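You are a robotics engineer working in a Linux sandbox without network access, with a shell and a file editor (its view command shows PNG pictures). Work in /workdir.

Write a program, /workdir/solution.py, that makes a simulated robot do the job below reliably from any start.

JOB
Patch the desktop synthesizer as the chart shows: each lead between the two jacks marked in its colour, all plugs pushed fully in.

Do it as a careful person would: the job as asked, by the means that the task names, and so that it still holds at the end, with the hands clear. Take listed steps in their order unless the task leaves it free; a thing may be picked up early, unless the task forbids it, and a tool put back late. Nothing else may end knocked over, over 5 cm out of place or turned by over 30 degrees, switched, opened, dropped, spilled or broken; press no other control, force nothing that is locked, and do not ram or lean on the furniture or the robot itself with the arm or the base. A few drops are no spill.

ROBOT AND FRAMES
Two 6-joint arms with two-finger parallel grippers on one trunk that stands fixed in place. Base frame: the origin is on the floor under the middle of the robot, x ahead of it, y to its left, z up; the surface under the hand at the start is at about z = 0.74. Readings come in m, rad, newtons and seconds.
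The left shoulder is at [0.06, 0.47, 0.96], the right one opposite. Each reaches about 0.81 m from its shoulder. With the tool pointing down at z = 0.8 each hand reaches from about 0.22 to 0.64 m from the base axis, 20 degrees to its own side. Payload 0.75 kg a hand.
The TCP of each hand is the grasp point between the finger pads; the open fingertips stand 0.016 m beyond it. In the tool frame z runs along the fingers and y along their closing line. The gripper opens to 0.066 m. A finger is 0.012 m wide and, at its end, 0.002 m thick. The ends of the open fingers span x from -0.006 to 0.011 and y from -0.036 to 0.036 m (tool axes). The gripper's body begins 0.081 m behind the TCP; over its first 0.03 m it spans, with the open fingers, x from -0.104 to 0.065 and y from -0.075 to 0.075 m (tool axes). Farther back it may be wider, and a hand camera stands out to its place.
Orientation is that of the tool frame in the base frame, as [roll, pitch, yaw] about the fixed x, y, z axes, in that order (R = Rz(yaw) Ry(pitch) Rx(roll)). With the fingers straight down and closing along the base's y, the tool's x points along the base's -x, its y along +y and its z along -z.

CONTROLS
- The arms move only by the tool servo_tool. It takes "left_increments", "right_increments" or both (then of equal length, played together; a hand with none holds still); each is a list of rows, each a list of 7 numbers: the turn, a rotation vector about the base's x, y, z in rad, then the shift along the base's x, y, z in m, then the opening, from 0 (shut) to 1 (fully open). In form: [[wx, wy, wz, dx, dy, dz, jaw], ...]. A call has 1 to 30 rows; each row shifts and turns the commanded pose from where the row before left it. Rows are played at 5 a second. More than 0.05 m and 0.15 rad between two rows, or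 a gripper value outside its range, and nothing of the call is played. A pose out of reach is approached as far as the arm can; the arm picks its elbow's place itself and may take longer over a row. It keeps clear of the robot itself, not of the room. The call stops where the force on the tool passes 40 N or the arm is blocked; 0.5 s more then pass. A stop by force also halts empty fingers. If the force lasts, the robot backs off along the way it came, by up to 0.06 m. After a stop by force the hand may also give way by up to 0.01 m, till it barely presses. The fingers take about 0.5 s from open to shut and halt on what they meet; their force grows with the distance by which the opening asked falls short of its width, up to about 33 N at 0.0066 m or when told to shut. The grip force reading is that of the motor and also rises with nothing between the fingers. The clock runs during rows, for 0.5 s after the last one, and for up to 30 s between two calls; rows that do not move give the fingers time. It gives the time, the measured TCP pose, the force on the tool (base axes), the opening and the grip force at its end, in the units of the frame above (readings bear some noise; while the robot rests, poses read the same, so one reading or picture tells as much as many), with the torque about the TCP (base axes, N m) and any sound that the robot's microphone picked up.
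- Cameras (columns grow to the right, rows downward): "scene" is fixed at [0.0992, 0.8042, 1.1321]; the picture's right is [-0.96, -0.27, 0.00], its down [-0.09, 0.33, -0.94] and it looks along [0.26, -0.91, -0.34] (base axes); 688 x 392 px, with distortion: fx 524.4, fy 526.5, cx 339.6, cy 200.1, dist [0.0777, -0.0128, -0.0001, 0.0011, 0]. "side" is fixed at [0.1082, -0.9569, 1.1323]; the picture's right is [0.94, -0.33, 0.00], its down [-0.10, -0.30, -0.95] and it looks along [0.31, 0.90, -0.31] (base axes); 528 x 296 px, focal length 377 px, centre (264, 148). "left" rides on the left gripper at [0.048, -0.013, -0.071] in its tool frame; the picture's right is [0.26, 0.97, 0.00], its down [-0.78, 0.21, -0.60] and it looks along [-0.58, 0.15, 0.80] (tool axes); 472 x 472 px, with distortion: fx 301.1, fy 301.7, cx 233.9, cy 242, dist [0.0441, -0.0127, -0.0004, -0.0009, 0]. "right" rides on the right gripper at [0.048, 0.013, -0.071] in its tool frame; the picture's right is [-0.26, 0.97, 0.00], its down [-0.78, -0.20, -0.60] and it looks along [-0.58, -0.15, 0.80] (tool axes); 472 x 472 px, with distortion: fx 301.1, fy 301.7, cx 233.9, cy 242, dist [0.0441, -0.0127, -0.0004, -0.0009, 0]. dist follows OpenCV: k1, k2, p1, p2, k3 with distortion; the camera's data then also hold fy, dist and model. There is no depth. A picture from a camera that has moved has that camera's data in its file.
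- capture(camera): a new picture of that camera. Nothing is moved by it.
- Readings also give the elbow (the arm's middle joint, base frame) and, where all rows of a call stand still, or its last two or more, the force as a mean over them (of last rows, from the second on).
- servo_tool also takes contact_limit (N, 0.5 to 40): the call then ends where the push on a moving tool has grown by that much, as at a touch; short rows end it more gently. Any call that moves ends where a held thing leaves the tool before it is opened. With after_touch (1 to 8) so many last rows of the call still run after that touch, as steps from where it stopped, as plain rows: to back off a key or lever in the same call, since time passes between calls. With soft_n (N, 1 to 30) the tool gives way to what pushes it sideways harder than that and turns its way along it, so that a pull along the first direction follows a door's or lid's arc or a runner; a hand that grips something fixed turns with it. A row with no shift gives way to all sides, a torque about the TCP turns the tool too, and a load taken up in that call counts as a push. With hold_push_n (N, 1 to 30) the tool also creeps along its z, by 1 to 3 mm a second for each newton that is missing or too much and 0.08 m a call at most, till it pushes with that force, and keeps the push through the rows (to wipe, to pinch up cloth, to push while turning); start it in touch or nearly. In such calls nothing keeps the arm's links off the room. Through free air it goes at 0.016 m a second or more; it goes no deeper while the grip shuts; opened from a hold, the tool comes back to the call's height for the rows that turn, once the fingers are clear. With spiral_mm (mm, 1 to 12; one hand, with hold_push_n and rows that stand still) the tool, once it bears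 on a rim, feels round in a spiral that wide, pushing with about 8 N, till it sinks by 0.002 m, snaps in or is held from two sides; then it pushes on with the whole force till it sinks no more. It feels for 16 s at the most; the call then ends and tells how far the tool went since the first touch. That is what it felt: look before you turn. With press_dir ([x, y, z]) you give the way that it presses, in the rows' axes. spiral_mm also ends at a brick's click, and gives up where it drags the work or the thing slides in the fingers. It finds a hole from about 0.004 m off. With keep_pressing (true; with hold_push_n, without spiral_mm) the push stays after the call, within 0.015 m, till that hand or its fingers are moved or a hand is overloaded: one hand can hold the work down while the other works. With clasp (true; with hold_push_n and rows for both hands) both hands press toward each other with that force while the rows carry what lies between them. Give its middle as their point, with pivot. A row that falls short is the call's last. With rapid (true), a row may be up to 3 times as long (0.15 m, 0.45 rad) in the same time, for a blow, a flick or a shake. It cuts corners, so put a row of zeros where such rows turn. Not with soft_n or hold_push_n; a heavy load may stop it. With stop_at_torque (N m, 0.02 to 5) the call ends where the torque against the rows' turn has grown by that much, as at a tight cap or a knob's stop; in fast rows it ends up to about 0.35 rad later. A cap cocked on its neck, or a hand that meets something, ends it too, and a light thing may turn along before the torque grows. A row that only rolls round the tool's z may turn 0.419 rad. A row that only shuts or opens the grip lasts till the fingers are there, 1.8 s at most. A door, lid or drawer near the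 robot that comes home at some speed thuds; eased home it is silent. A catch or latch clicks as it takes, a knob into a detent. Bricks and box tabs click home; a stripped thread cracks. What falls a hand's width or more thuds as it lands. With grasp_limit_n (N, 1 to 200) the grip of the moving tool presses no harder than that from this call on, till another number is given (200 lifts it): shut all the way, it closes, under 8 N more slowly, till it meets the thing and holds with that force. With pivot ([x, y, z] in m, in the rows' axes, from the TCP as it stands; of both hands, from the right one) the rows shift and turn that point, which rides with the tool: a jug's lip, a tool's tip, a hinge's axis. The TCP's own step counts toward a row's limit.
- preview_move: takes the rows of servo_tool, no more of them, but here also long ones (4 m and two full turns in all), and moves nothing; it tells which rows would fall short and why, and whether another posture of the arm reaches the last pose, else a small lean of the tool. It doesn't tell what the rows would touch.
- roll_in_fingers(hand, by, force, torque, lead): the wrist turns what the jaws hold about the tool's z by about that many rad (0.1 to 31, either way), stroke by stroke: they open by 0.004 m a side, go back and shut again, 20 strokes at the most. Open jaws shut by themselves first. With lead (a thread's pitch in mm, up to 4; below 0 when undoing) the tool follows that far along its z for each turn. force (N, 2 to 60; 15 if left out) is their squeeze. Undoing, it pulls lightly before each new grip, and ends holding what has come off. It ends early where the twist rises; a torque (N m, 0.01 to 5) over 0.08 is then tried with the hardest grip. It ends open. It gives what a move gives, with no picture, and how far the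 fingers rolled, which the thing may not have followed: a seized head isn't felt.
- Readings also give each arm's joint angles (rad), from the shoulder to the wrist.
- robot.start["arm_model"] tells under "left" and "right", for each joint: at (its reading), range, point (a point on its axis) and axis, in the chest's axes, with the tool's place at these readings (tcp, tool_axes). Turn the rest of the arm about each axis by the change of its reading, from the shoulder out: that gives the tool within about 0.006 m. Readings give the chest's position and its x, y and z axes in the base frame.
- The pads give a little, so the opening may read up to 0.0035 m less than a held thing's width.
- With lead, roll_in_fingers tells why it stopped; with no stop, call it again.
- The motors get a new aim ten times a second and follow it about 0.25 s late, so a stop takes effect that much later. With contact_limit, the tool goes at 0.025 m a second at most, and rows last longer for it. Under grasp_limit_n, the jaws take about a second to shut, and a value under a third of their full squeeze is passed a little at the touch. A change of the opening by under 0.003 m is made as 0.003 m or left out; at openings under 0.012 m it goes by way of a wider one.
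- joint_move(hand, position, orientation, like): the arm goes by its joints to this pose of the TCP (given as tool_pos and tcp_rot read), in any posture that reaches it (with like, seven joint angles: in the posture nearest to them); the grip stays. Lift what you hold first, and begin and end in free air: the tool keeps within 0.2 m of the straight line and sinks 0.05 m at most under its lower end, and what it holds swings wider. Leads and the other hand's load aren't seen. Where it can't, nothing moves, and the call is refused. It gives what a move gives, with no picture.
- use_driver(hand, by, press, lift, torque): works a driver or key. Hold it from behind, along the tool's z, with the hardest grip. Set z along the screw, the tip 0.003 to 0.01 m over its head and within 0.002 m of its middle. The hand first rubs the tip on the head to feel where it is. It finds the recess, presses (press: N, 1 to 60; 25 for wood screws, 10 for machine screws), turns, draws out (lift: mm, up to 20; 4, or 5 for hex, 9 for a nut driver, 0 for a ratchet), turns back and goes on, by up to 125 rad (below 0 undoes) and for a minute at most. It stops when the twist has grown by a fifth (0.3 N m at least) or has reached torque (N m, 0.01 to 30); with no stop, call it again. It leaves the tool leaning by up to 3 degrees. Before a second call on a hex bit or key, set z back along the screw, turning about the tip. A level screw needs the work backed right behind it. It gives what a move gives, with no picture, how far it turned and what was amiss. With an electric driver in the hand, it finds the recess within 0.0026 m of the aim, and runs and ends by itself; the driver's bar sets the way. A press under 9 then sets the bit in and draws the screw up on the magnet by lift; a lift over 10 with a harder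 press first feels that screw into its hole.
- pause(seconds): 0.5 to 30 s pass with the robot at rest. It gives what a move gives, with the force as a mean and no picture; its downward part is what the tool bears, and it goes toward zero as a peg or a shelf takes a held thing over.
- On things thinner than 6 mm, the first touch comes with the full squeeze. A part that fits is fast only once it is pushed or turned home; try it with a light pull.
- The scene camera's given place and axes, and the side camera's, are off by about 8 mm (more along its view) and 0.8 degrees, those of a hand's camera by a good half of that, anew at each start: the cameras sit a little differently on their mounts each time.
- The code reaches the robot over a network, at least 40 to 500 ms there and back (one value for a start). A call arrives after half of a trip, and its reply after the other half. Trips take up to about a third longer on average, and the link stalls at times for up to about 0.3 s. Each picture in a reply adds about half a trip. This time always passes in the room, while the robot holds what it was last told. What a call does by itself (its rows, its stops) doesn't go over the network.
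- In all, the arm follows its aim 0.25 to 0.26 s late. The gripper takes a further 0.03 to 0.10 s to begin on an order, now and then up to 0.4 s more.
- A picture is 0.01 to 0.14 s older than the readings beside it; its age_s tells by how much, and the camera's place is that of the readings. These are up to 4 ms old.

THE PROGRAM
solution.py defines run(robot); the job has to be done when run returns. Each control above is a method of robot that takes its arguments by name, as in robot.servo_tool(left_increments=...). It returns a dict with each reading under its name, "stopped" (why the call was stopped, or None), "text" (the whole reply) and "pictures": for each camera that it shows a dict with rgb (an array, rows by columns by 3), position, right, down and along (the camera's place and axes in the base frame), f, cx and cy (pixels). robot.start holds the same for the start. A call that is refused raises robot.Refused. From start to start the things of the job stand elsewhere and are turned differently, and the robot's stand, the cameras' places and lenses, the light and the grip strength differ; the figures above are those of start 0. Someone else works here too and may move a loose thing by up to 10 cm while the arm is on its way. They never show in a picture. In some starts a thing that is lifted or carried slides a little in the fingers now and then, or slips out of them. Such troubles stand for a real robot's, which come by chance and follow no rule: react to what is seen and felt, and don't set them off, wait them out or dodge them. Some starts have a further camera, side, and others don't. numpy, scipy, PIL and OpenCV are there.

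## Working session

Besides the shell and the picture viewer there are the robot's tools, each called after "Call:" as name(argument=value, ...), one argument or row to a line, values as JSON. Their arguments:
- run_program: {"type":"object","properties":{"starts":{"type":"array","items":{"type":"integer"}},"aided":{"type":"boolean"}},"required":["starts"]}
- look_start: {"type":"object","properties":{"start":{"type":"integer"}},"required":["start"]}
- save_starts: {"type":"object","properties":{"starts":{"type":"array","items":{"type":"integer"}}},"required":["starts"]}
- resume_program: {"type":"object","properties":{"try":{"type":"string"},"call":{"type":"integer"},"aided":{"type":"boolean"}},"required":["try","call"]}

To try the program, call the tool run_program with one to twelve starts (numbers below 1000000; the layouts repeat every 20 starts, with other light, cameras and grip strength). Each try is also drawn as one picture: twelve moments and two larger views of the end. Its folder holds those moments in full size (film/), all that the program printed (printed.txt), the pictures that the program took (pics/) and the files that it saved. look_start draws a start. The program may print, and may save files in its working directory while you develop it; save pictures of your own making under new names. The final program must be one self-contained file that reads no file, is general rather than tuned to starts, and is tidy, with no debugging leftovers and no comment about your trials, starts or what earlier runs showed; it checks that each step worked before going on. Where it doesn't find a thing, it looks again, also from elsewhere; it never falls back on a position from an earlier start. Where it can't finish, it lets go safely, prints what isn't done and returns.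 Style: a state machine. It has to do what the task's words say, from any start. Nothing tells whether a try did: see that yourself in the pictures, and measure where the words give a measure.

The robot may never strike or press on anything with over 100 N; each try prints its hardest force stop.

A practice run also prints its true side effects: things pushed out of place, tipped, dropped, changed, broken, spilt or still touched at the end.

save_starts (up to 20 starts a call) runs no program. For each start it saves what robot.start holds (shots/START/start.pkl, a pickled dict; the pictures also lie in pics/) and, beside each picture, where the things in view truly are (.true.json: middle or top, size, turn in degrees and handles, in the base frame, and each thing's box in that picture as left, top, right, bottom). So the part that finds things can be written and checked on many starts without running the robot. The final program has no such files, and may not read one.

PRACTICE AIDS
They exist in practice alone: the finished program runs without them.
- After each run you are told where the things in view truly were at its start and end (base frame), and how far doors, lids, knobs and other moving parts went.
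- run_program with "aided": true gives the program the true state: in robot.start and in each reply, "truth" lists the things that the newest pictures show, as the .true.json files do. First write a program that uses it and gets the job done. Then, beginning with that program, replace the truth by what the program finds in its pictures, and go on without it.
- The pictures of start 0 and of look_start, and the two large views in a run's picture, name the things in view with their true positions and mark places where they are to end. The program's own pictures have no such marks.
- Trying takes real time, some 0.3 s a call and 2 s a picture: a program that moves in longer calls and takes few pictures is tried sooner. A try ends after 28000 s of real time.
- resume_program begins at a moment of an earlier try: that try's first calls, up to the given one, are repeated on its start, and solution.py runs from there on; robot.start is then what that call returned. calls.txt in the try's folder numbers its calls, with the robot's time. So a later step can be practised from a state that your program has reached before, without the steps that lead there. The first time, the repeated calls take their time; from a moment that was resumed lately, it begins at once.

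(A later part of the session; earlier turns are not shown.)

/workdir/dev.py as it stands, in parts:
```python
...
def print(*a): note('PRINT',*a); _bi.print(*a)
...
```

Call:
run_program(
  starts=[80,81,82,83,84,85,86,87,88,89,90,91],
  aided=false,
)

```text
start 80: the program ran to its end; ended at 991 s after 577 calls; force stops 0; side effects: none; picture: runs/035_start80/film.png
truly, at the start (base frame, m): green patch lead middle [0.356, 0.277, 0.751]; green patch plug middle [0.225, 0.292, 0.755], turned -89.0 degrees; green patch plug middle [0.226, 0.257, 0.755], turned -89.0 degrees; red patch lead middle [0.357, 0.207, 0.751]; red patch plug middle [0.226, 0.222, 0.755], turned -89.0 degrees; red patch plug middle [0.227, 0.187, 0.755], turned -89.0 degrees; white patch lead middle [0.359, 0.137, 0.751]; white patch plug middle [0.228, 0.152, 0.755], turned -89.0 degrees; white patch plug middle [0.228, 0.117, 0.755], turned -89.0 degrees; yellow patch lead middle [0.366, -0.283, 0.751]; yellow patch plug middle [0.235, -0.268, 0.755], turned -89.0 degrees; yellow patch plug middle [0.236, -0.303, 0.755], turned -89.0 degrees; orange patch lead middle [0.368, -0.353, 0.751]; orange patch plug middle [0.236, -0.338, 0.755], turned -89.0 degrees; orange patch plug middle [0.237, -0.373, 0.755], turned -89.0 degrees; blue patch lead middle [0.369, -0.424, 0.751]
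truly, at the end (base frame, m): green patch lead middle [0.428, -0.078, 0.801]; green patch plug middle [0.349, -0.047, 0.801], turned -123.0 degrees; green patch plug middle [0.35, -0.099, 0.801], turned -132.0 degrees; red patch lead middle [0.43, 0.019, 0.827]; red patch plug middle [0.347, 0.057, 0.801], turned 178.0 degrees; red patch plug middle [0.348, 0.005, 0.801], turned -104.0 degrees; white patch lead middle [0.363, -0.133, 0.815]; white patch plug middle [0.352, -0.203, 0.801], turned -154.0 degrees; white patch plug middle [0.308, -0.1, 0.801], turned 127.0 degrees; yellow patch lead middle [0.384, -0.039, 0.841]; yellow patch plug middle [0.305, 0.056, 0.801], turned -153.0 degrees; yellow patch plug middle [0.351, -0.151, 0.801], turned -75.0 degrees; orange patch lead middle [0.387, -0.155, 0.827]; orange patch plug middle [0.31, -0.204, 0.801], turned -90.0 degrees; orange patch plug middle [0.309, -0.152, 0.801], turned 2.0 degrees; blue patch lead middle [0.398, -0.068, 0.841]

start 81: the program ran to its end; ended at 1067 s after 560 calls; force stops 0; side effects: none; picture: runs/035_start81/film.png
truly, at the start (base frame, m): green patch lead middle [0.467, 0.326, 0.751]; green patch plug middle [0.336, 0.343, 0.755], turned -89.0 degrees; green patch plug middle [0.336, 0.308, 0.755], turned -90.0 degrees; red patch lead middle [0.468, 0.256, 0.751]; red patch plug middle [0.337, 0.273, 0.755], turned -89.0 degrees; red patch plug middle [0.337, 0.238, 0.755], turned -90.0 degrees; white patch lead middle [0.468, 0.186, 0.751]; white patch plug middle [0.337, 0.203, 0.755], turned -89.0 degrees; white patch plug middle [0.338, 0.168, 0.755], turned -90.0 degrees; yellow patch lead middle [0.472, -0.234, 0.751]; yellow patch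 plug middle [0.341, -0.217, 0.755], turned -89.0 degrees; yellow patch plug middle [0.341, -0.252, 0.755], turned -90.0 degrees; orange patch lead middle [0.473, -0.304, 0.751]; orange patch plug middle [0.342, -0.287, 0.755], turned -89.0 degrees; orange patch plug middle [0.342, -0.322, 0.755], turned -90.0 degrees; blue patch lead middle [0.473, -0.374, 0.751]
truly, at the end (base frame, m): green patch lead middle [0.545, -0.014, 0.843]; green patch plug middle [0.458, 0.002, 0.801], turned -114.0 degrees; green patch plug middle [0.458, -0.05, 0.801], turned -112.0 degrees; red patch lead middle [0.536, 0.069, 0.82]; red patch plug middle [0.457, 0.054, 0.801], turned 149.0 degrees; red patch plug middle [0.456, 0.106, 0.801], turned -104.0 degrees; white patch lead middle [0.513, -0.096, 0.825]; white patch plug middle [0.416, -0.051, 0.801], turned -104.0 degrees; white patch plug middle [0.46, -0.154, 0.801], turned -8.0 degrees; yellow patch lead middle [0.457, -0.028, 0.824]; yellow patch plug middle [0.414, 0.105, 0.801], turned -145.0 degrees; yellow patch plug middle [0.459, -0.102, 0.801], turned -89.0 degrees; orange patch lead middle [0.499, -0.114, 0.851]; orange patch plug middle [0.418, -0.155, 0.801], turned -84.0 degrees; orange patch plug middle [0.417, -0.103, 0.801], turned -23.0 degrees; blue patch lead middle [0.519, 0.047, 0.847]

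start 82: the program ran to its end; ended at 1003 s after 598 calls; force stops 0; side effects: none; picture: runs/035_start82/film.png
truly, at the start (base frame, m): green patch lead middle [0.47, 0.312, 0.751]; green patch plug middle [0.34, 0.331, 0.755], turned -91.0 degrees; green patch plug middle [0.339, 0.296, 0.755], turned -91.0 degrees; red patch lead middle [0.469, 0.242, 0.751]; red patch plug middle [0.339, 0.261, 0.755], turned -91.0 degrees; red patch plug middle [0.338, 0.226, 0.755], turned -91.0 degrees; white patch lead middle [0.469, 0.172, 0.751]; white patch plug middle [0.338, 0.191, 0.755], turned -91.0 degrees; white patch plug middle [0.338, 0.156, 0.755], turned -91.0 degrees; yellow patch lead middle [0.464, -0.248, 0.751]; yellow patch plug middle [0.333, -0.229, 0.755], turned -91.0 degrees; yellow patch plug middle [0.333, -0.264, 0.755], turned -91.0 degrees; orange patch lead middle [0.463, -0.318, 0.751]; orange patch plug middle [0.332, -0.299, 0.755], turned -91.0 degrees; orange patch plug middle [0.332, -0.334, 0.755], turned -91.0 degrees; blue patch lead middle [0.462, -0.388, 0.751]
truly, at the end (base frame, m): green patch lead middle [0.542, -0.037, 0.838]; green patch plug middle [0.454, -0.011, 0.801], turned -105.0 degrees; green patch plug middle [0.453, -0.063, 0.801], turned -104.0 degrees; red patch lead middle [0.533, 0.053, 0.819]; red patch plug middle [0.454, 0.041, 0.801], turned 152.0 degrees; red patch plug middle [0.454, 0.093, 0.801], turned -105.0 degrees; white patch lead middle [0.442, -0.072, 0.83]; white patch plug middle [0.411, -0.063, 0.801], turned -102.0 degrees; white patch plug middle [0.452, -0.167, 0.801], turned 37.0 degrees; yellow patch lead middle [0.44, -0.041, 0.82]; yellow patch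 plug middle [0.412, 0.093, 0.801], turned -167.0 degrees; yellow patch plug middle [0.453, -0.115, 0.801], turned -97.0 degrees; orange patch lead middle [0.494, -0.133, 0.853]; orange patch plug middle [0.41, -0.167, 0.802], turned -95.0 degrees; orange patch plug middle [0.411, -0.115, 0.801], turned -41.0 degrees; blue patch lead middle [0.516, 0.032, 0.842]

start 83: the program ran to its end; ended at 931 s after 537 calls; force stops 0; side effects: none; picture: runs/035_start83/film.png
truly, at the start (base frame, m): green patch lead middle [0.411, 0.374, 0.751]; green patch plug middle [0.28, 0.391, 0.755], turned -90.0 degrees; green patch plug middle [0.28, 0.357, 0.755], turned -90.0 degrees; red patch lead middle [0.411, 0.304, 0.751]; red patch plug middle [0.28, 0.321, 0.755], turned -90.0 degrees; red patch plug middle [0.28, 0.286, 0.755], turned -90.0 degrees; white patch lead middle [0.411, 0.234, 0.751]; white patch plug middle [0.28, 0.251, 0.755], turned -90.0 degrees; white patch plug middle [0.281, 0.217, 0.755], turned -90.0 degrees; yellow patch lead middle [0.413, -0.186, 0.751]; yellow patch plug middle [0.282, -0.169, 0.755], turned -90.0 degrees; yellow patch plug middle [0.282, -0.203, 0.755], turned -90.0 degrees; orange patch lead middle [0.413, -0.256, 0.751]; orange patch plug middle [0.282, -0.239, 0.755], turned -90.0 degrees; orange patch plug middle [0.283, -0.273, 0.755], turned -90.0 degrees; blue patch lead middle [0.414, -0.326, 0.751]
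truly, at the end (base frame, m): green patch lead middle [0.482, 0.023, 0.842]; green patch plug middle [0.399, -0.002, 0.801], turned -158.0 degrees; green patch plug middle [0.399, 0.05, 0.801], turned -86.0 degrees; red patch lead middle [0.467, 0.113, 0.804]; red patch plug middle [0.399, 0.102, 0.801], turned 148.0 degrees; red patch plug middle [0.399, 0.154, 0.801], turned -101.0 degrees; white patch lead middle [0.442, -0.066, 0.829]; white patch plug middle [0.4, -0.106, 0.801], turned -125.0 degrees; white patch plug middle [0.357, -0.002, 0.801], turned 172.0 degrees; yellow patch lead middle [0.401, 0.021, 0.823]; yellow patch plug middle [0.357, 0.154, 0.801], turned -141.0 degrees; yellow patch plug middle [0.4, -0.054, 0.801], turned -77.0 degrees; orange patch lead middle [0.433, -0.052, 0.855]; orange patch plug middle [0.358, -0.106, 0.801], turned -72.0 degrees; orange patch plug middle [0.358, -0.054, 0.801], turned 55.0 degrees; blue patch lead middle [0.46, 0.096, 0.841]

start 84: the program ran to its end; ended at 1354 s after 715 calls; force stops 0; side effects: none; picture: runs/035_start84/film.png
truly, at the start (base frame, m): green patch lead middle [0.481, 0.327, 0.751]; green patch plug middle [0.35, 0.346, 0.755], turned -91.0 degrees; green patch plug middle [0.35, 0.311, 0.755], turned -91.0 degrees; red patch lead middle [0.48, 0.257, 0.751]; red patch plug middle [0.35, 0.276, 0.755], turned -91.0 degrees; red patch plug middle [0.349, 0.241, 0.755], turned -91.0 degrees; white patch lead middle [0.479, 0.187, 0.751]; white patch plug middle [0.349, 0.206, 0.755], turned -91.0 degrees; white patch plug middle [0.349, 0.171, 0.755], turned -91.0 degrees; yellow patch lead middle [0.475, -0.233, 0.751]; yellow patch plug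 middle [0.344, -0.214, 0.755], turned -91.0 degrees; yellow patch plug middle [0.344, -0.249, 0.755], turned -91.0 degrees; orange patch lead middle [0.474, -0.303, 0.751]; orange patch plug middle [0.344, -0.284, 0.755], turned -91.0 degrees; orange patch plug middle [0.343, -0.319, 0.755], turned -91.0 degrees; blue patch lead middle [0.474, -0.373, 0.751]
truly, at the end (base frame, m): green patch lead middle [0.547, -0.03, 0.822]; green patch plug middle [0.464, 0.004, 0.801], turned 174.0 degrees; green patch plug middle [0.463, -0.048, 0.801], turned -106.0 degrees; red patch lead middle [0.543, 0.068, 0.817]; red patch plug middle [0.465, 0.056, 0.801], turned 154.0 degrees; red patch plug middle [0.465, 0.108, 0.801], turned -106.0 degrees; white patch lead middle [0.514, -0.083, 0.823]; white patch plug middle [0.421, -0.048, 0.801], turned -100.0 degrees; white patch plug middle [0.462, -0.152, 0.801], turned -26.0 degrees; yellow patch lead middle [0.467, -0.028, 0.826]; yellow patch plug middle [0.423, 0.108, 0.801], turned -154.0 degrees; yellow patch plug middle [0.463, -0.1, 0.801], turned -95.0 degrees; orange patch lead middle [0.503, -0.112, 0.85]; orange patch plug middle [0.42, -0.152, 0.801], turned -80.0 degrees; orange patch plug middle [0.421, -0.1, 0.801], turned -18.0 degrees; blue patch lead middle [0.521, 0.054, 0.842]

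start 85: the program ran to its end; ended at 948 s after 596 calls; force stops 0; side effects: none; picture: runs/035_start85/film.png
truly, at the start (base frame, m): green patch lead middle [0.465, 0.318, 0.751]; green patch plug middle [0.334, 0.335, 0.755], turned -90.0 degrees; green patch plug middle [0.334, 0.3, 0.755], turned -90.0 degrees; red patch lead middle [0.465, 0.248, 0.751]; red patch plug middle [0.334, 0.265, 0.755], turned -90.0 degrees; red patch plug middle [0.335, 0.23, 0.755], turned -90.0 degrees; white patch lead middle [0.466, 0.178, 0.751]; white patch plug middle [0.335, 0.195, 0.755], turned -90.0 degrees; white patch plug middle [0.335, 0.16, 0.755], turned -90.0 degrees; yellow patch lead middle [0.468, -0.242, 0.751]; yellow patch plug middle [0.337, -0.225, 0.755], turned -90.0 degrees; yellow patch plug middle [0.337, -0.26, 0.755], turned -90.0 degrees; orange patch lead middle [0.468, -0.312, 0.751]; orange patch plug middle [0.337, -0.295, 0.755], turned -90.0 degrees; orange patch plug middle [0.337, -0.33, 0.755], turned -90.0 degrees; blue patch lead middle [0.468, -0.382, 0.751]
truly, at the end (base frame, m): green patch lead middle [0.539, -0.023, 0.834]; green patch plug middle [0.454, -0.006, 0.801], turned 163.0 degrees; green patch plug middle [0.454, -0.058, 0.801], turned -104.0 degrees; red patch lead middle [0.528, 0.062, 0.808]; red patch plug middle [0.454, 0.046, 0.801], turned 150.0 degrees; red patch plug middle [0.454, 0.098, 0.801], turned -95.0 degrees; white patch lead middle [0.506, -0.094, 0.823]; white patch plug middle [0.412, -0.058, 0.801], turned -115.0 degrees; white patch plug middle [0.454, -0.162, 0.801], turned -21.0 degrees; yellow patch lead middle [0.482, -0.006, 0.829]; yellow patch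 plug middle [0.412, 0.098, 0.801], turned -169.0 degrees; yellow patch plug middle [0.454, -0.11, 0.801], turned -90.0 degrees; orange patch lead middle [0.493, -0.123, 0.853]; orange patch plug middle [0.412, -0.162, 0.801], turned -91.0 degrees; orange patch plug middle [0.412, -0.11, 0.801], turned -9.0 degrees; blue patch lead middle [0.506, 0.042, 0.831]

start 86: the program ran to its end; ended at 1279 s after 770 calls; force stops 0; side effects: none; picture: runs/035_start86/film.png
truly, at the start (base frame, m): green patch lead middle [0.471, 0.333, 0.751]; green patch plug middle [0.341, 0.349, 0.755], turned -90.0 degrees; green patch plug middle [0.341, 0.315, 0.755], turned -90.0 degrees; red patch lead middle [0.472, 0.263, 0.751]; red patch plug middle [0.341, 0.279, 0.755], turned -90.0 degrees; red patch plug middle [0.341, 0.244, 0.755], turned -90.0 degrees; white patch lead middle [0.472, 0.193, 0.751]; white patch plug middle [0.341, 0.209, 0.755], turned -90.0 degrees; white patch plug middle [0.342, 0.175, 0.755], turned -90.0 degrees; yellow patch lead middle [0.474, -0.227, 0.751]; yellow patch plug middle [0.344, -0.211, 0.755], turned -90.0 degrees; yellow patch plug middle [0.344, -0.245, 0.755], turned -90.0 degrees; orange patch lead middle [0.475, -0.297, 0.751]; orange patch plug middle [0.344, -0.281, 0.755], turned -90.0 degrees; orange patch plug middle [0.344, -0.315, 0.755], turned -90.0 degrees; blue patch lead middle [0.475, -0.368, 0.751]
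truly, at the end (base frame, m): green patch lead middle [0.54, -0.01, 0.811]; green patch plug middle [0.46, 0.01, 0.805], turned 171.0 degrees; green patch plug middle [0.461, -0.043, 0.801], turned -102.0 degrees; red patch lead middle [0.534, 0.097, 0.818]; red patch plug middle [0.46, 0.113, 0.801], turned -92.0 degrees; red patch plug middle [0.46, 0.061, 0.801], turned -13.0 degrees; white patch lead middle [0.513, -0.081, 0.83]; white patch plug middle [0.419, -0.043, 0.801], turned -116.0 degrees; white patch plug middle [0.461, -0.147, 0.801], turned -18.0 degrees; yellow patch lead middle [0.461, -0.011, 0.826]; yellow patch plug middle [0.461, -0.095, 0.801], turned -83.0 degrees; yellow patch plug middle [0.418, 0.113, 0.802], turned 69.0 degrees; orange patch lead middle [0.5, -0.105, 0.856]; orange patch plug middle [0.419, -0.147, 0.801], turned -84.0 degrees; orange patch plug middle [0.419, -0.095, 0.801], turned -18.0 degrees; blue patch lead middle [0.477, -0.033, 0.819]
Trouble: the fingers did not get round the red plug

start 87: the program ran to its end; ended at 1119 s after 598 calls; force stops 0; side effects: none; picture: runs/035_start87/film.png
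truly, at the start (base frame, m): green patch lead middle [0.421, 0.373, 0.751]; green patch plug middle [0.29, 0.389, 0.755], turned -89.0 degrees; green patch plug middle [0.29, 0.354, 0.755], turned -89.0 degrees; red patch lead middle [0.422, 0.303, 0.751]; red patch plug middle [0.291, 0.319, 0.755], turned -89.0 degrees; red patch plug middle [0.291, 0.284, 0.755], turned -89.0 degrees; white patch lead middle [0.423, 0.233, 0.751]; white patch plug middle [0.292, 0.249, 0.755], turned -89.0 degrees; white patch plug middle [0.292, 0.214, 0.755], turned -89.0 degrees; yellow patch lead middle [0.429, -0.187, 0.751]; yellow patch plug middle [0.298, -0.171, 0.755], turned -89.0 degrees; yellow patch plug middle [0.299, -0.206, 0.755], turned -89.0 degrees; orange patch lead middle [0.43, -0.257, 0.751]; orange patch plug middle [0.299, -0.241, 0.755], turned -89.0 degrees; orange patch plug middle [0.3, -0.276, 0.755], turned -89.0 degrees; blue patch lead middle [0.431, -0.327, 0.751]
truly, at the end (base frame, m): green patch lead middle [0.497, 0.021, 0.848]; green patch plug middle [0.414, -0.004, 0.801], turned -140.0 degrees; green patch plug middle [0.414, 0.048, 0.801], turned -97.0 degrees; red patch lead middle [0.493, 0.111, 0.83]; red patch plug middle [0.413, 0.1, 0.801], turned 159.0 degrees; red patch plug middle [0.412, 0.152, 0.801], turned -102.0 degrees; white patch lead middle [0.461, -0.002, 0.859]; white patch plug middle [0.416, -0.108, 0.801], turned -106.0 degrees; white patch plug middle [0.372, -0.004, 0.801], turned 158.0 degrees; yellow patch lead middle [0.417, 0.017, 0.826]; yellow patch plug middle [0.37, 0.152, 0.801], turned -153.0 degrees; yellow patch plug middle [0.415, -0.056, 0.801], turned -89.0 degrees; orange patch lead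 middle [0.449, -0.051, 0.845]; orange patch plug middle [0.373, -0.056, 0.801], turned -98.0 degrees; orange patch plug middle [0.374, -0.108, 0.801], turned -78.0 degrees; blue patch lead middle [0.475, 0.091, 0.849]

start 88: the program ran to its end; ended at 979 s after 589 calls; force stops 0; side effects: none; picture: runs/035_start88/film.png
truly, at the start (base frame, m): green patch lead middle [0.459, 0.32, 0.751]; green patch plug middle [0.328, 0.338, 0.755], turned -90.0 degrees; green patch plug middle [0.328, 0.303, 0.755], turned -90.0 degrees; red patch lead middle [0.458, 0.25, 0.751]; red patch plug middle [0.328, 0.268, 0.755], turned -90.0 degrees; red patch plug middle [0.328, 0.233, 0.755], turned -90.0 degrees; white patch lead middle [0.458, 0.18, 0.751]; white patch plug middle [0.327, 0.198, 0.755], turned -90.0 degrees; white patch plug middle [0.327, 0.163, 0.755], turned -90.0 degrees; yellow patch lead middle [0.456, -0.24, 0.751]; yellow patch plug middle [0.325, -0.222, 0.755], turned -90.0 degrees; yellow patch plug middle [0.325, -0.257, 0.755], turned -90.0 degrees; orange patch lead middle [0.455, -0.31, 0.751]; orange patch plug middle [0.324, -0.292, 0.755], turned -90.0 degrees; orange patch plug middle [0.324, -0.327, 0.755], turned -90.0 degrees; blue patch lead middle [0.455, -0.38, 0.751]
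truly, at the end (base frame, m): green patch lead middle [0.531, -0.022, 0.847]; green patch plug middle [0.444, -0.004, 0.801], turned -114.0 degrees; green patch plug middle [0.444, -0.056, 0.801], turned -105.0 degrees; red patch lead middle [0.525, 0.059, 0.832]; red patch plug middle [0.445, 0.048, 0.801], turned 149.0 degrees; red patch plug middle [0.445, 0.1, 0.801], turned -95.0 degrees; white patch lead middle [0.496, -0.094, 0.823]; white patch plug middle [0.402, -0.055, 0.801], turned -116.0 degrees; white patch plug middle [0.443, -0.16, 0.801], turned -20.0 degrees; yellow patch lead middle [0.433, -0.033, 0.82]; yellow patch plug middle [0.403, 0.101, 0.801], turned 166.0 degrees; yellow patch plug middle [0.444, -0.108, 0.801], turned -80.0 degrees; orange patch lead middle [0.483, -0.117, 0.853]; orange patch plug middle [0.401, -0.159, 0.801], turned -85.0 degrees; orange patch plug middle [0.402, -0.108, 0.801], turned -6.0 degrees; blue patch lead middle [0.508, 0.038, 0.85]

start 89: the program ran to its end; ended at 983 s after 572 calls; force stops 0; side effects: none; picture: runs/035_start89/film.png
truly, at the start (base frame, m): green patch lead middle [0.458, 0.33, 0.751]; green patch plug middle [0.328, 0.348, 0.755], turned -90.0 degrees; green patch plug middle [0.328, 0.313, 0.755], turned -90.0 degrees; red patch lead middle [0.458, 0.26, 0.751]; red patch plug middle [0.327, 0.278, 0.755], turned -90.0 degrees; red patch plug middle [0.327, 0.243, 0.755], turned -90.0 degrees; white patch lead middle [0.458, 0.19, 0.751]; white patch plug middle [0.327, 0.208, 0.755], turned -90.0 degrees; white patch plug middle [0.327, 0.173, 0.755], turned -90.0 degrees; yellow patch lead middle [0.457, -0.23, 0.751]; yellow patch plug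 middle [0.326, -0.212, 0.755], turned -90.0 degrees; yellow patch plug middle [0.326, -0.247, 0.755], turned -90.0 degrees; orange patch lead middle [0.456, -0.3, 0.751]; orange patch plug middle [0.326, -0.282, 0.755], turned -90.0 degrees; orange patch plug middle [0.326, -0.317, 0.755], turned -90.0 degrees; blue patch lead middle [0.456, -0.37, 0.751]
truly, at the end (base frame, m): green patch lead middle [0.533, -0.019, 0.844]; green patch plug middle [0.445, 0.007, 0.801], turned -118.0 degrees; green patch plug middle [0.445, -0.045, 0.801], turned -106.0 degrees; red patch lead middle [0.527, 0.073, 0.836]; red patch plug middle [0.445, 0.059, 0.801], turned 150.0 degrees; red patch plug middle [0.445, 0.111, 0.801], turned -88.0 degrees; white patch lead middle [0.491, -0.074, 0.827]; white patch plug middle [0.403, -0.045, 0.801], turned -105.0 degrees; white patch plug middle [0.444, -0.149, 0.801], turned -11.0 degrees; yellow patch lead middle [0.431, -0.025, 0.819]; yellow patch plug middle [0.403, 0.111, 0.801], turned -169.0 degrees; yellow patch plug middle [0.445, -0.097, 0.801], turned -96.0 degrees; orange patch lead middle [0.485, -0.112, 0.851]; orange patch plug middle [0.402, -0.149, 0.801], turned -85.0 degrees; orange patch plug middle [0.402, -0.097, 0.801], turned -25.0 degrees; blue patch lead middle [0.508, 0.047, 0.852]

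start 90: the program ran to its end; ended at 1169 s after 589 calls; force stops 0; side effects: none; picture: runs/035_start90/film.png
truly, at the start (base frame, m): green patch lead middle [0.466, 0.275, 0.751]; green patch plug middle [0.335, 0.292, 0.755], turned -90.0 degrees; green patch plug middle [0.335, 0.257, 0.755], turned -90.0 degrees; red patch lead middle [0.466, 0.205, 0.751]; red patch plug middle [0.335, 0.222, 0.755], turned -90.0 degrees; red patch plug middle [0.335, 0.187, 0.755], turned -90.0 degrees; white patch lead middle [0.466, 0.135, 0.751]; white patch plug middle [0.335, 0.152, 0.755], turned -90.0 degrees; white patch plug middle [0.335, 0.117, 0.755], turned -90.0 degrees; yellow patch lead middle [0.466, -0.285, 0.751]; yellow patch plug middle [0.335, -0.268, 0.755], turned -90.0 degrees; yellow patch plug middle [0.335, -0.303, 0.755], turned -90.0 degrees; orange patch lead middle [0.466, -0.355, 0.751]; orange patch plug middle [0.335, -0.338, 0.755], turned -90.0 degrees; orange patch plug middle [0.335, -0.373, 0.755], turned -90.0 degrees; blue patch lead middle [0.466, -0.426, 0.751]
truly, at the end (base frame, m): green patch lead middle [0.533, -0.077, 0.81]; green patch plug middle [0.453, -0.049, 0.801], turned 152.0 degrees; green patch plug middle [0.453, -0.101, 0.801], turned -113.0 degrees; red patch lead middle [0.531, 0.014, 0.819]; red patch plug middle [0.453, 0.003, 0.801], turned 147.0 degrees; red patch plug middle [0.453, 0.055, 0.801], turned -102.0 degrees; white patch lead middle [0.448, -0.106, 0.838]; white patch plug middle [0.411, -0.101, 0.801], turned -124.0 degrees; white patch plug middle [0.452, -0.205, 0.801], turned 22.0 degrees; yellow patch lead middle [0.44, -0.08, 0.819]; yellow patch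 plug middle [0.411, 0.055, 0.801], turned -162.0 degrees; yellow patch plug middle [0.453, -0.153, 0.801], turned -96.0 degrees; orange patch lead middle [0.49, -0.158, 0.853]; orange patch plug middle [0.41, -0.205, 0.801], turned -85.0 degrees; orange patch plug middle [0.411, -0.153, 0.801], turned 47.0 degrees; blue patch lead middle [0.517, -0.007, 0.846]

start 91: the program ran to its end; ended at 1064 s after 632 calls; force stops 0; side effects: none; picture: runs/035_start91/film.png
truly, at the start (base frame, m): green patch lead middle [0.473, 0.219, 0.751]; green patch plug middle [0.342, 0.237, 0.755], turned -90.0 degrees; green patch plug middle [0.342, 0.203, 0.755], turned -90.0 degrees; red patch lead middle [0.472, 0.149, 0.751]; red patch plug middle [0.342, 0.167, 0.755], turned -90.0 degrees; red patch plug middle [0.342, 0.132, 0.755], turned -90.0 degrees; white patch lead middle [0.472, 0.079, 0.751]; white patch plug middle [0.341, 0.097, 0.755], turned -90.0 degrees; white patch plug middle [0.341, 0.063, 0.755], turned -90.0 degrees; yellow patch lead middle [0.469, -0.341, 0.751]; yellow patch plug middle [0.339, -0.323, 0.755], turned -90.0 degrees; yellow patch plug middle [0.339, -0.357, 0.755], turned -90.0 degrees; orange patch lead middle [0.469, -0.411, 0.751]; orange patch plug middle [0.338, -0.393, 0.755], turned -90.0 degrees; orange patch plug middle [0.338, -0.427, 0.755], turned -90.0 degrees; blue patch lead middle [0.469, -0.481, 0.751]
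truly, at the end (base frame, m): green patch lead middle [0.539, -0.128, 0.856]; green patch plug middle [0.458, -0.157, 0.801], turned 101.0 degrees; green patch plug middle [0.458, -0.105, 0.801], turned -174.0 degrees; red patch lead middle [0.542, -0.032, 0.822]; red patch plug middle [0.459, -0.001, 0.801], turned -168.0 degrees; red patch plug middle [0.459, -0.053, 0.801], turned -104.0 degrees; white patch lead middle [0.503, -0.18, 0.854]; white patch plug middle [0.457, -0.26, 0.802], turned 103.0 degrees; white patch plug middle [0.416, -0.156, 0.801], turned 176.0 degrees; yellow patch lead middle [0.495, -0.096, 0.832]; yellow patch plug middle [0.417, 0.0, 0.801], turned -139.0 degrees; yellow patch plug middle [0.458, -0.209, 0.801], turned -85.0 degrees; orange patch lead middle [0.498, -0.226, 0.858]; orange patch plug middle [0.415, -0.26, 0.801], turned -103.0 degrees; orange patch plug middle [0.416, -0.209, 0.802], turned -22.0 degrees; blue patch lead middle [0.522, -0.062, 0.851]
```

```bash
cd /workdir; ls runs/035_start86 runs/035_start86/pics | head -30; ls runs/035_start86/pics | wc -l; tail -5 runs/035_start86/calls.txt; cat runs/035_start86/printed.txt; cat runs/035_start86/pics/010_*.json
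```

```text
runs/035_start86:
calls.txt
film
film.png
pics
printed.txt
solution.py

runs/035_start86/pics:
000_left.json
000_left.png
000_right.json
000_right.png
000_scene.json
000_scene.png
000_side.json
000_side.png
004_left.json
004_left.png
006_left.json
006_left.png
009_left.json
009_left.png
011_left.json
011_left.png
015_right.json
015_right.png
018_right.json
018_right.png
020_right.json
482
766 1270.2 s servo_tool
767 1270.4 s capture
768 1272.5 s servo_tool
769 1272.6 s capture
770 1279.1 s servo_tool
Trouble: the fingers did not get round the red plugcat: 'runs/035_start86/pics/010_*.json': No such file or directory
```

View /workdir/runs/035_start86/film.png

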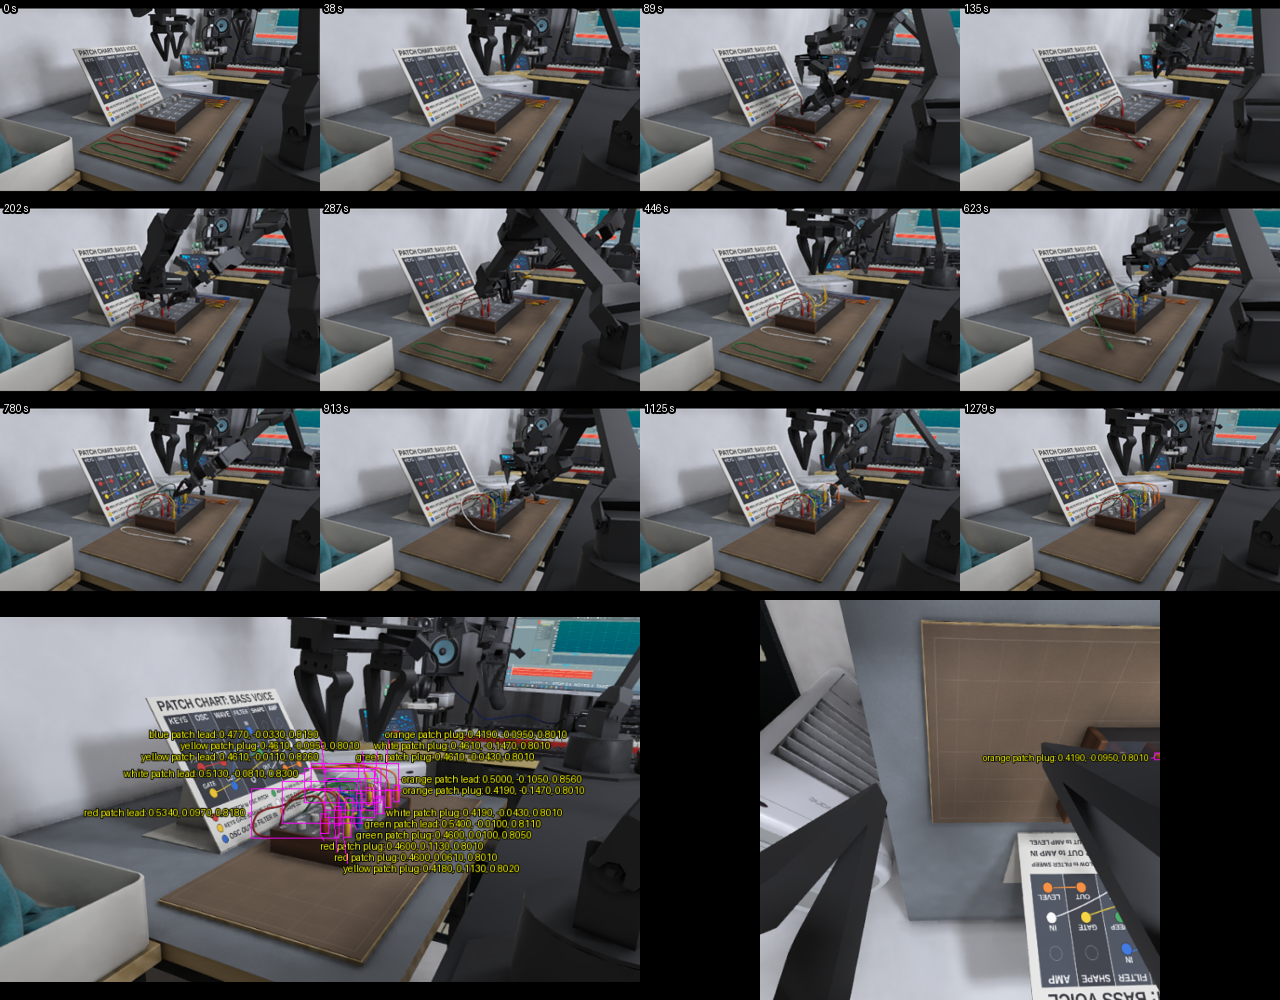

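```bash
cd /workdir; cat runs/035_start86/pics/004_left.json; echo; cat > t84.py <<'EOF'
import sys,glob,cv2,numpy as np,os
run=sys.argv[1]; t0,t1=float(sys.argv[2]),float(sys.argv[3]); cols=int(sys.argv[4]); sc=float(sys.argv[5]); step=int(sys.argv[6]) if len(sys.argv)>6 else 1
T={int(l.split()[0]):float(l.split()[1]) for l in open(f'runs/{run}/calls.txt')}
ims=[]
for f in sorted(glob.glob(f'runs/{run}/pics/*.png')):
    n=int(os.path.basename(f).split('_')[0])
    if n and t0<=T.get(n,T.get(n-1,0))<=t1:
        im=cv2.imread(f); im=((im/255)**0.8*255).astype(np.uint8); im=cv2.resize(im,None,fx=sc,fy=sc,interpolation=cv2.INTER_AREA if sc<1 else cv2.INTER_CUBIC); cv2.putText(im,f"{os.path.basename(f)[:-4]} {T.get(n,0):.0f}",(3,im.shape[0]-6),0,.5,(255,0,255),2); ims.append(im)
ims=ims[::step]
while len(ims)%cols: ims.append(ims[0]*0)
cv2.imwrite('v/a.png',np.vstack([np.hstack(ims[i:i+cols]) for i in range(0,len(ims),cols)])); print(len(ims))
EOF
python t84.py 035_start86 640 860 8 0.42
```

```text
{"position": [0.2986, 0.0253, 1.056], "right": [0.0069, 0.9999, -0.0123], "down": [0.7427, 0.0031, 0.6697], "along": [0.6697, -0.0137, -0.7426], "f": 301.1, "cx": 233.9, "cy": 242.0, "fy": 301.7, "dist": [0.0441, -0.0127, -0.0004, -0.0009, 0], "model": "radial", "age_s": 0.034}
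56
```

View /workdir/v/a.png

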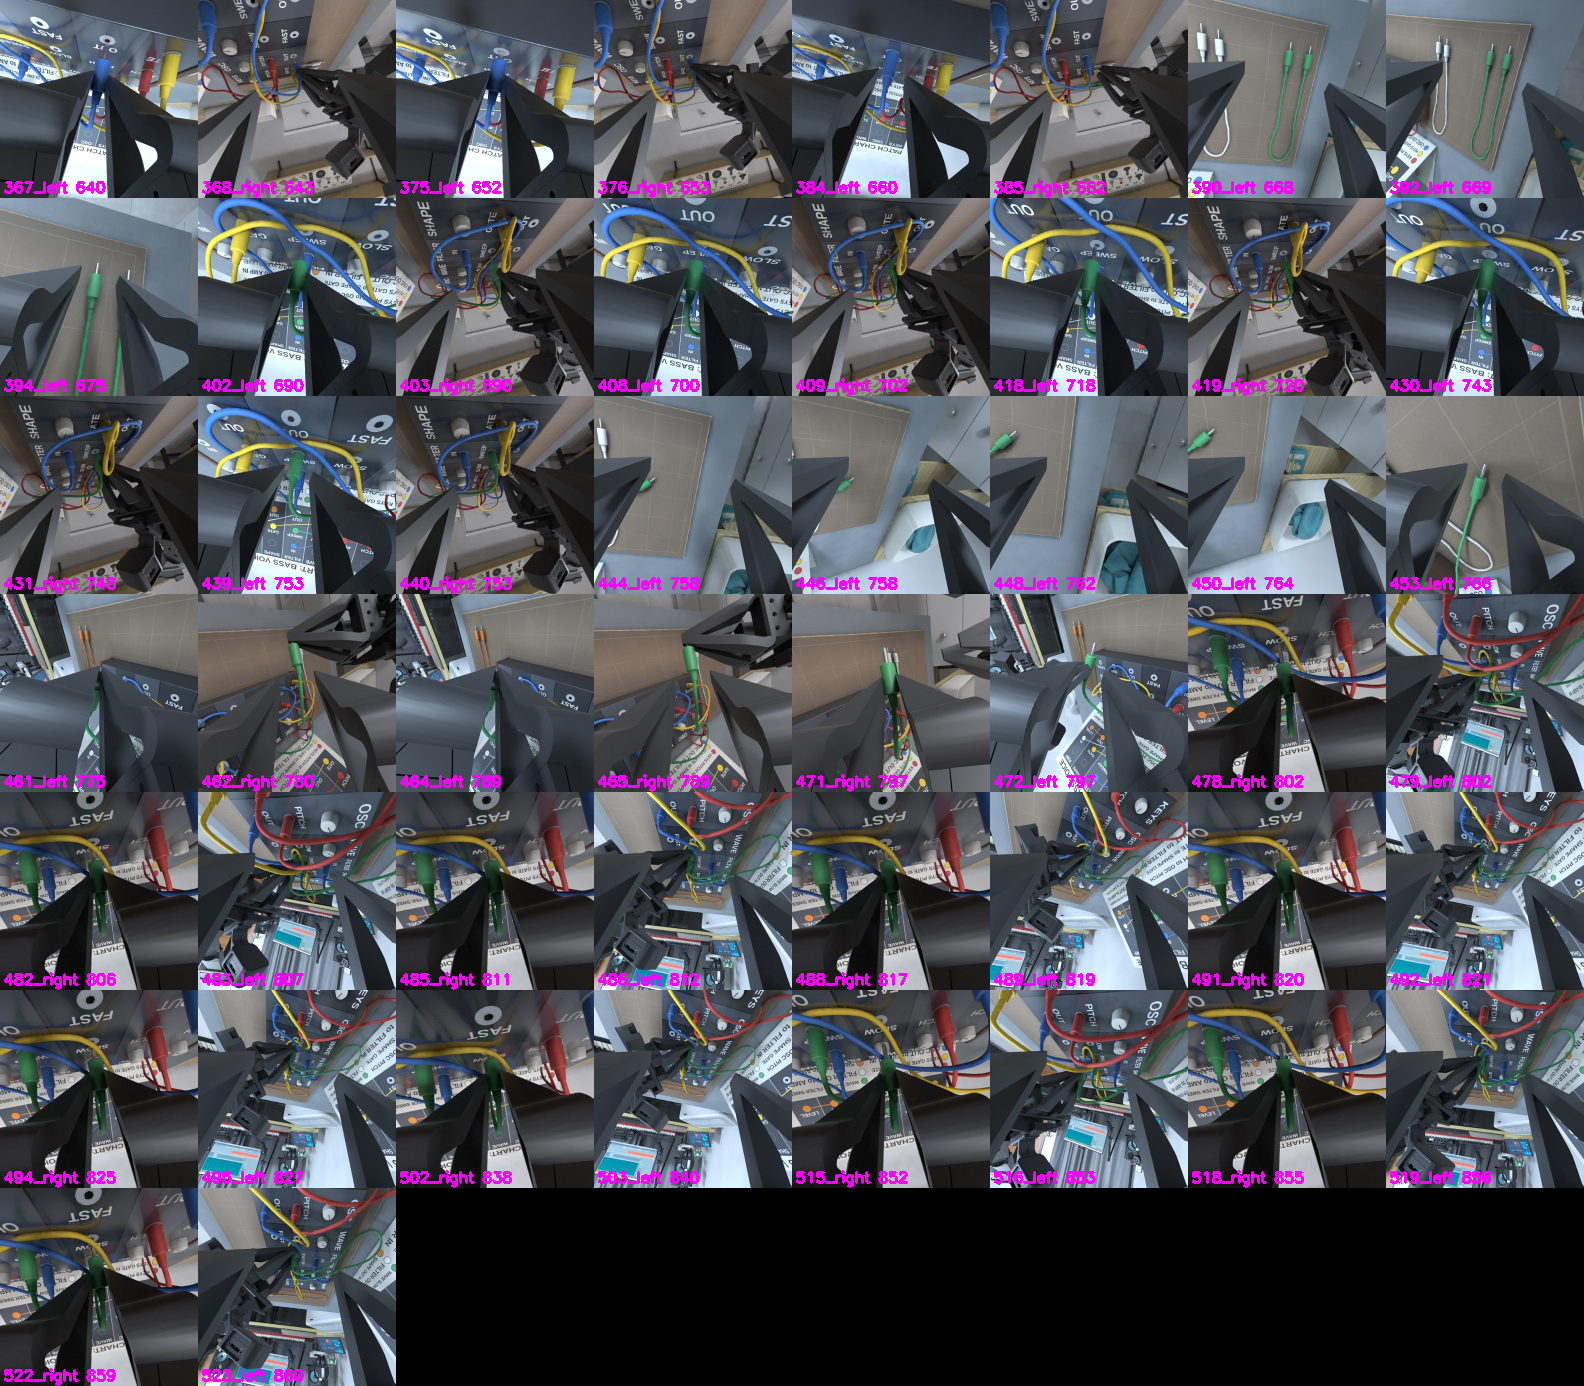

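```bash
cd /workdir; awk '$1>=476 && $1<=575{printf "%s:%s%s ",$1,$2,($4=="capture"?"C":"")}' runs/035_start86/calls.txt; echo; ls runs/035_start86/pics/*.png | xargs -n1 basename | awk -F_ '$1>=515 && $1<=575' | tr '\n' ' '; python t84.py 035_start86 858 900 4 0.85
```

```text
476:799.9C 477:801.9 478:802.0C 479:802.2C 480:804.5 481:806.3 482:806.4C 483:806.6C 484:808.9 485:810.7 486:812.5 487:815.5 488:816.8 489:818.6 490:820.4 491:820.5C 492:820.7C 493:823.3 494:825.1 495:827.0 496:830.4 497:831.6 498:833.5 499:835.3 500:837.1 501:837.3C 502:837.5C 503:840.2 504:841.2 505:842.3 506:843.3 507:844.3 508:845.3 509:845.4C 510:845.7C 511:847.3 512:848.3 513:849.3 514:850.4 515:851.6 516:852.6 517:853.6 518:854.6 519:855.6 520:856.6 521:857.7 522:858.7 523:859.9 524:861.1 525:862.8 526:862.9C 527:863.1C 528:867.6 529:869.8 530:874.6 531:877.1 532:877.2C 533:879.5 534:879.6C 535:884.5 536:884.6C 537:886.8 538:888.6 539:889.9 540:891.5 541:898.1 542:900.0 543:905.2 544:905.3C 545:905.6C 546:907.8 547:909.6 548:911.5 549:913.3 550:913.4C 551:913.6C 552:916.9 553:918.0 554:919.0 555:920.0 556:921.0 557:922.0 558:923.0 559:923.2C 560:923.4C 561:925.7 562:926.7 563:927.8 564:928.8 565:929.8 566:930.8 567:932.0 568:933.2 569:934.8 570:935.0C 571:935.2C 572:940.8 573:943.0 574:947.7 575:947.9C 
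515_right.png 516_left.png 518_right.png 519_left.png 522_right.png 523_left.png 525_right.png 526_left.png 528_right.png 529_left.png 532_right.png 533_left.png 541_right.png 542_left.png 552_right.png 553_left.png 560_right.png 561_left.png 12
```

View /workdir/v/a.png

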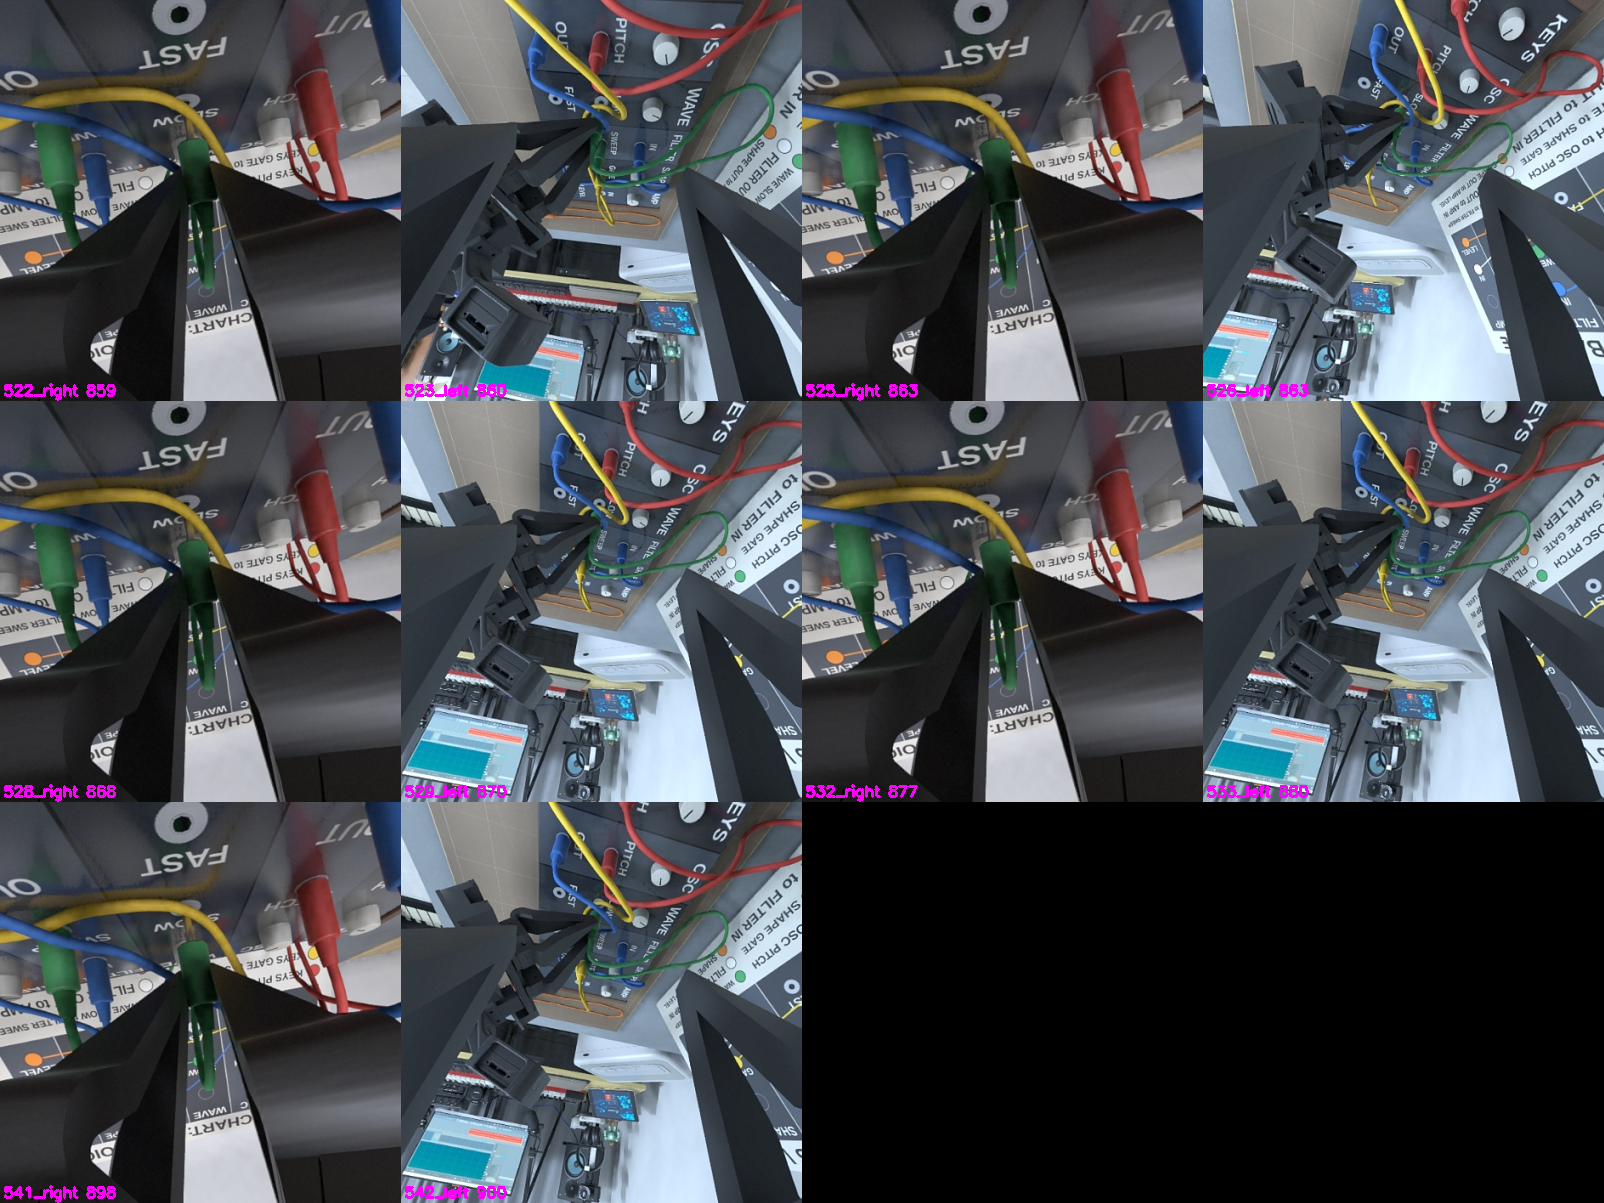

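```bash
cd /workdir; ls runs/035_start86/pics/*.png | xargs -n1 basename | awk -F_ '$1>=540' | sed 's/.png//' | tr '\n' ' '; echo; ls runs/035_start86/pics/*.png | wc -l; grep -c capture runs/035_start86/calls.txt; cat > t85.py <<'EOF'
import sys,glob,cv2,numpy as np,os
run=sys.argv[1]; cols=int(sys.argv[2]); sc=float(sys.argv[3]); box=eval(sys.argv[4]); ims=[]
for n in sys.argv[5:]:
    f=glob.glob(f'runs/{run}/pics/{int(n):03d}_*.png')[0]; im=cv2.imread(f)[box[1]:box[3],box[0]:box[2]]; im=((im/255)**0.7*255).astype(np.uint8); im=cv2.resize(im,None,fx=sc,fy=sc,interpolation=cv2.INTER_AREA if sc<1 else cv2.INTER_CUBIC); cv2.putText(im,os.path.basename(f)[:-4],(3,im.shape[0]-6),0,.5,(255,0,255),2); ims.append(im)
while len(ims)%cols: ims.append(ims[0]*0)
cv2.imwrite('v/a.png',np.vstack([np.hstack(ims[i:i+cols]) for i in range(0,len(ims),cols)]))
EOF
python t85.py 035_start86 3 2.4 '(130,60,340,260)' 541 552 560 542 553 561
```

```text
541_right 542_left 552_right 553_left 560_right 561_left 577_right 578_left 584_left 586_left 588_left 596_left 597_right 602_left 604_right 612_left 613_right 623_left 624_right 628_left 630_left 632_left 641_left 642_right 644_left 645_right 651_right 652_left 657_right 658_left 661_right 662_left 664_right 665_left 668_right 669_left 671_right 672_left 676_right 677_left 684_right 685_left 695_right 696_left 700_right 702_right 704_right 713_right 714_left 717_right 718_left 724_right 725_left 732_right 733_left 737_right 739_right 741_right 749_right 750_left 755_right 756_left 765_right 766_left 771_right 772_left 780_right 781_left 790_right 791_left 796_left 798_left 800_left 803_right 805_right 807_right 811_left 812_right 817_left 819_left 821_left 824_right 826_right 828_right 
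241
237
```

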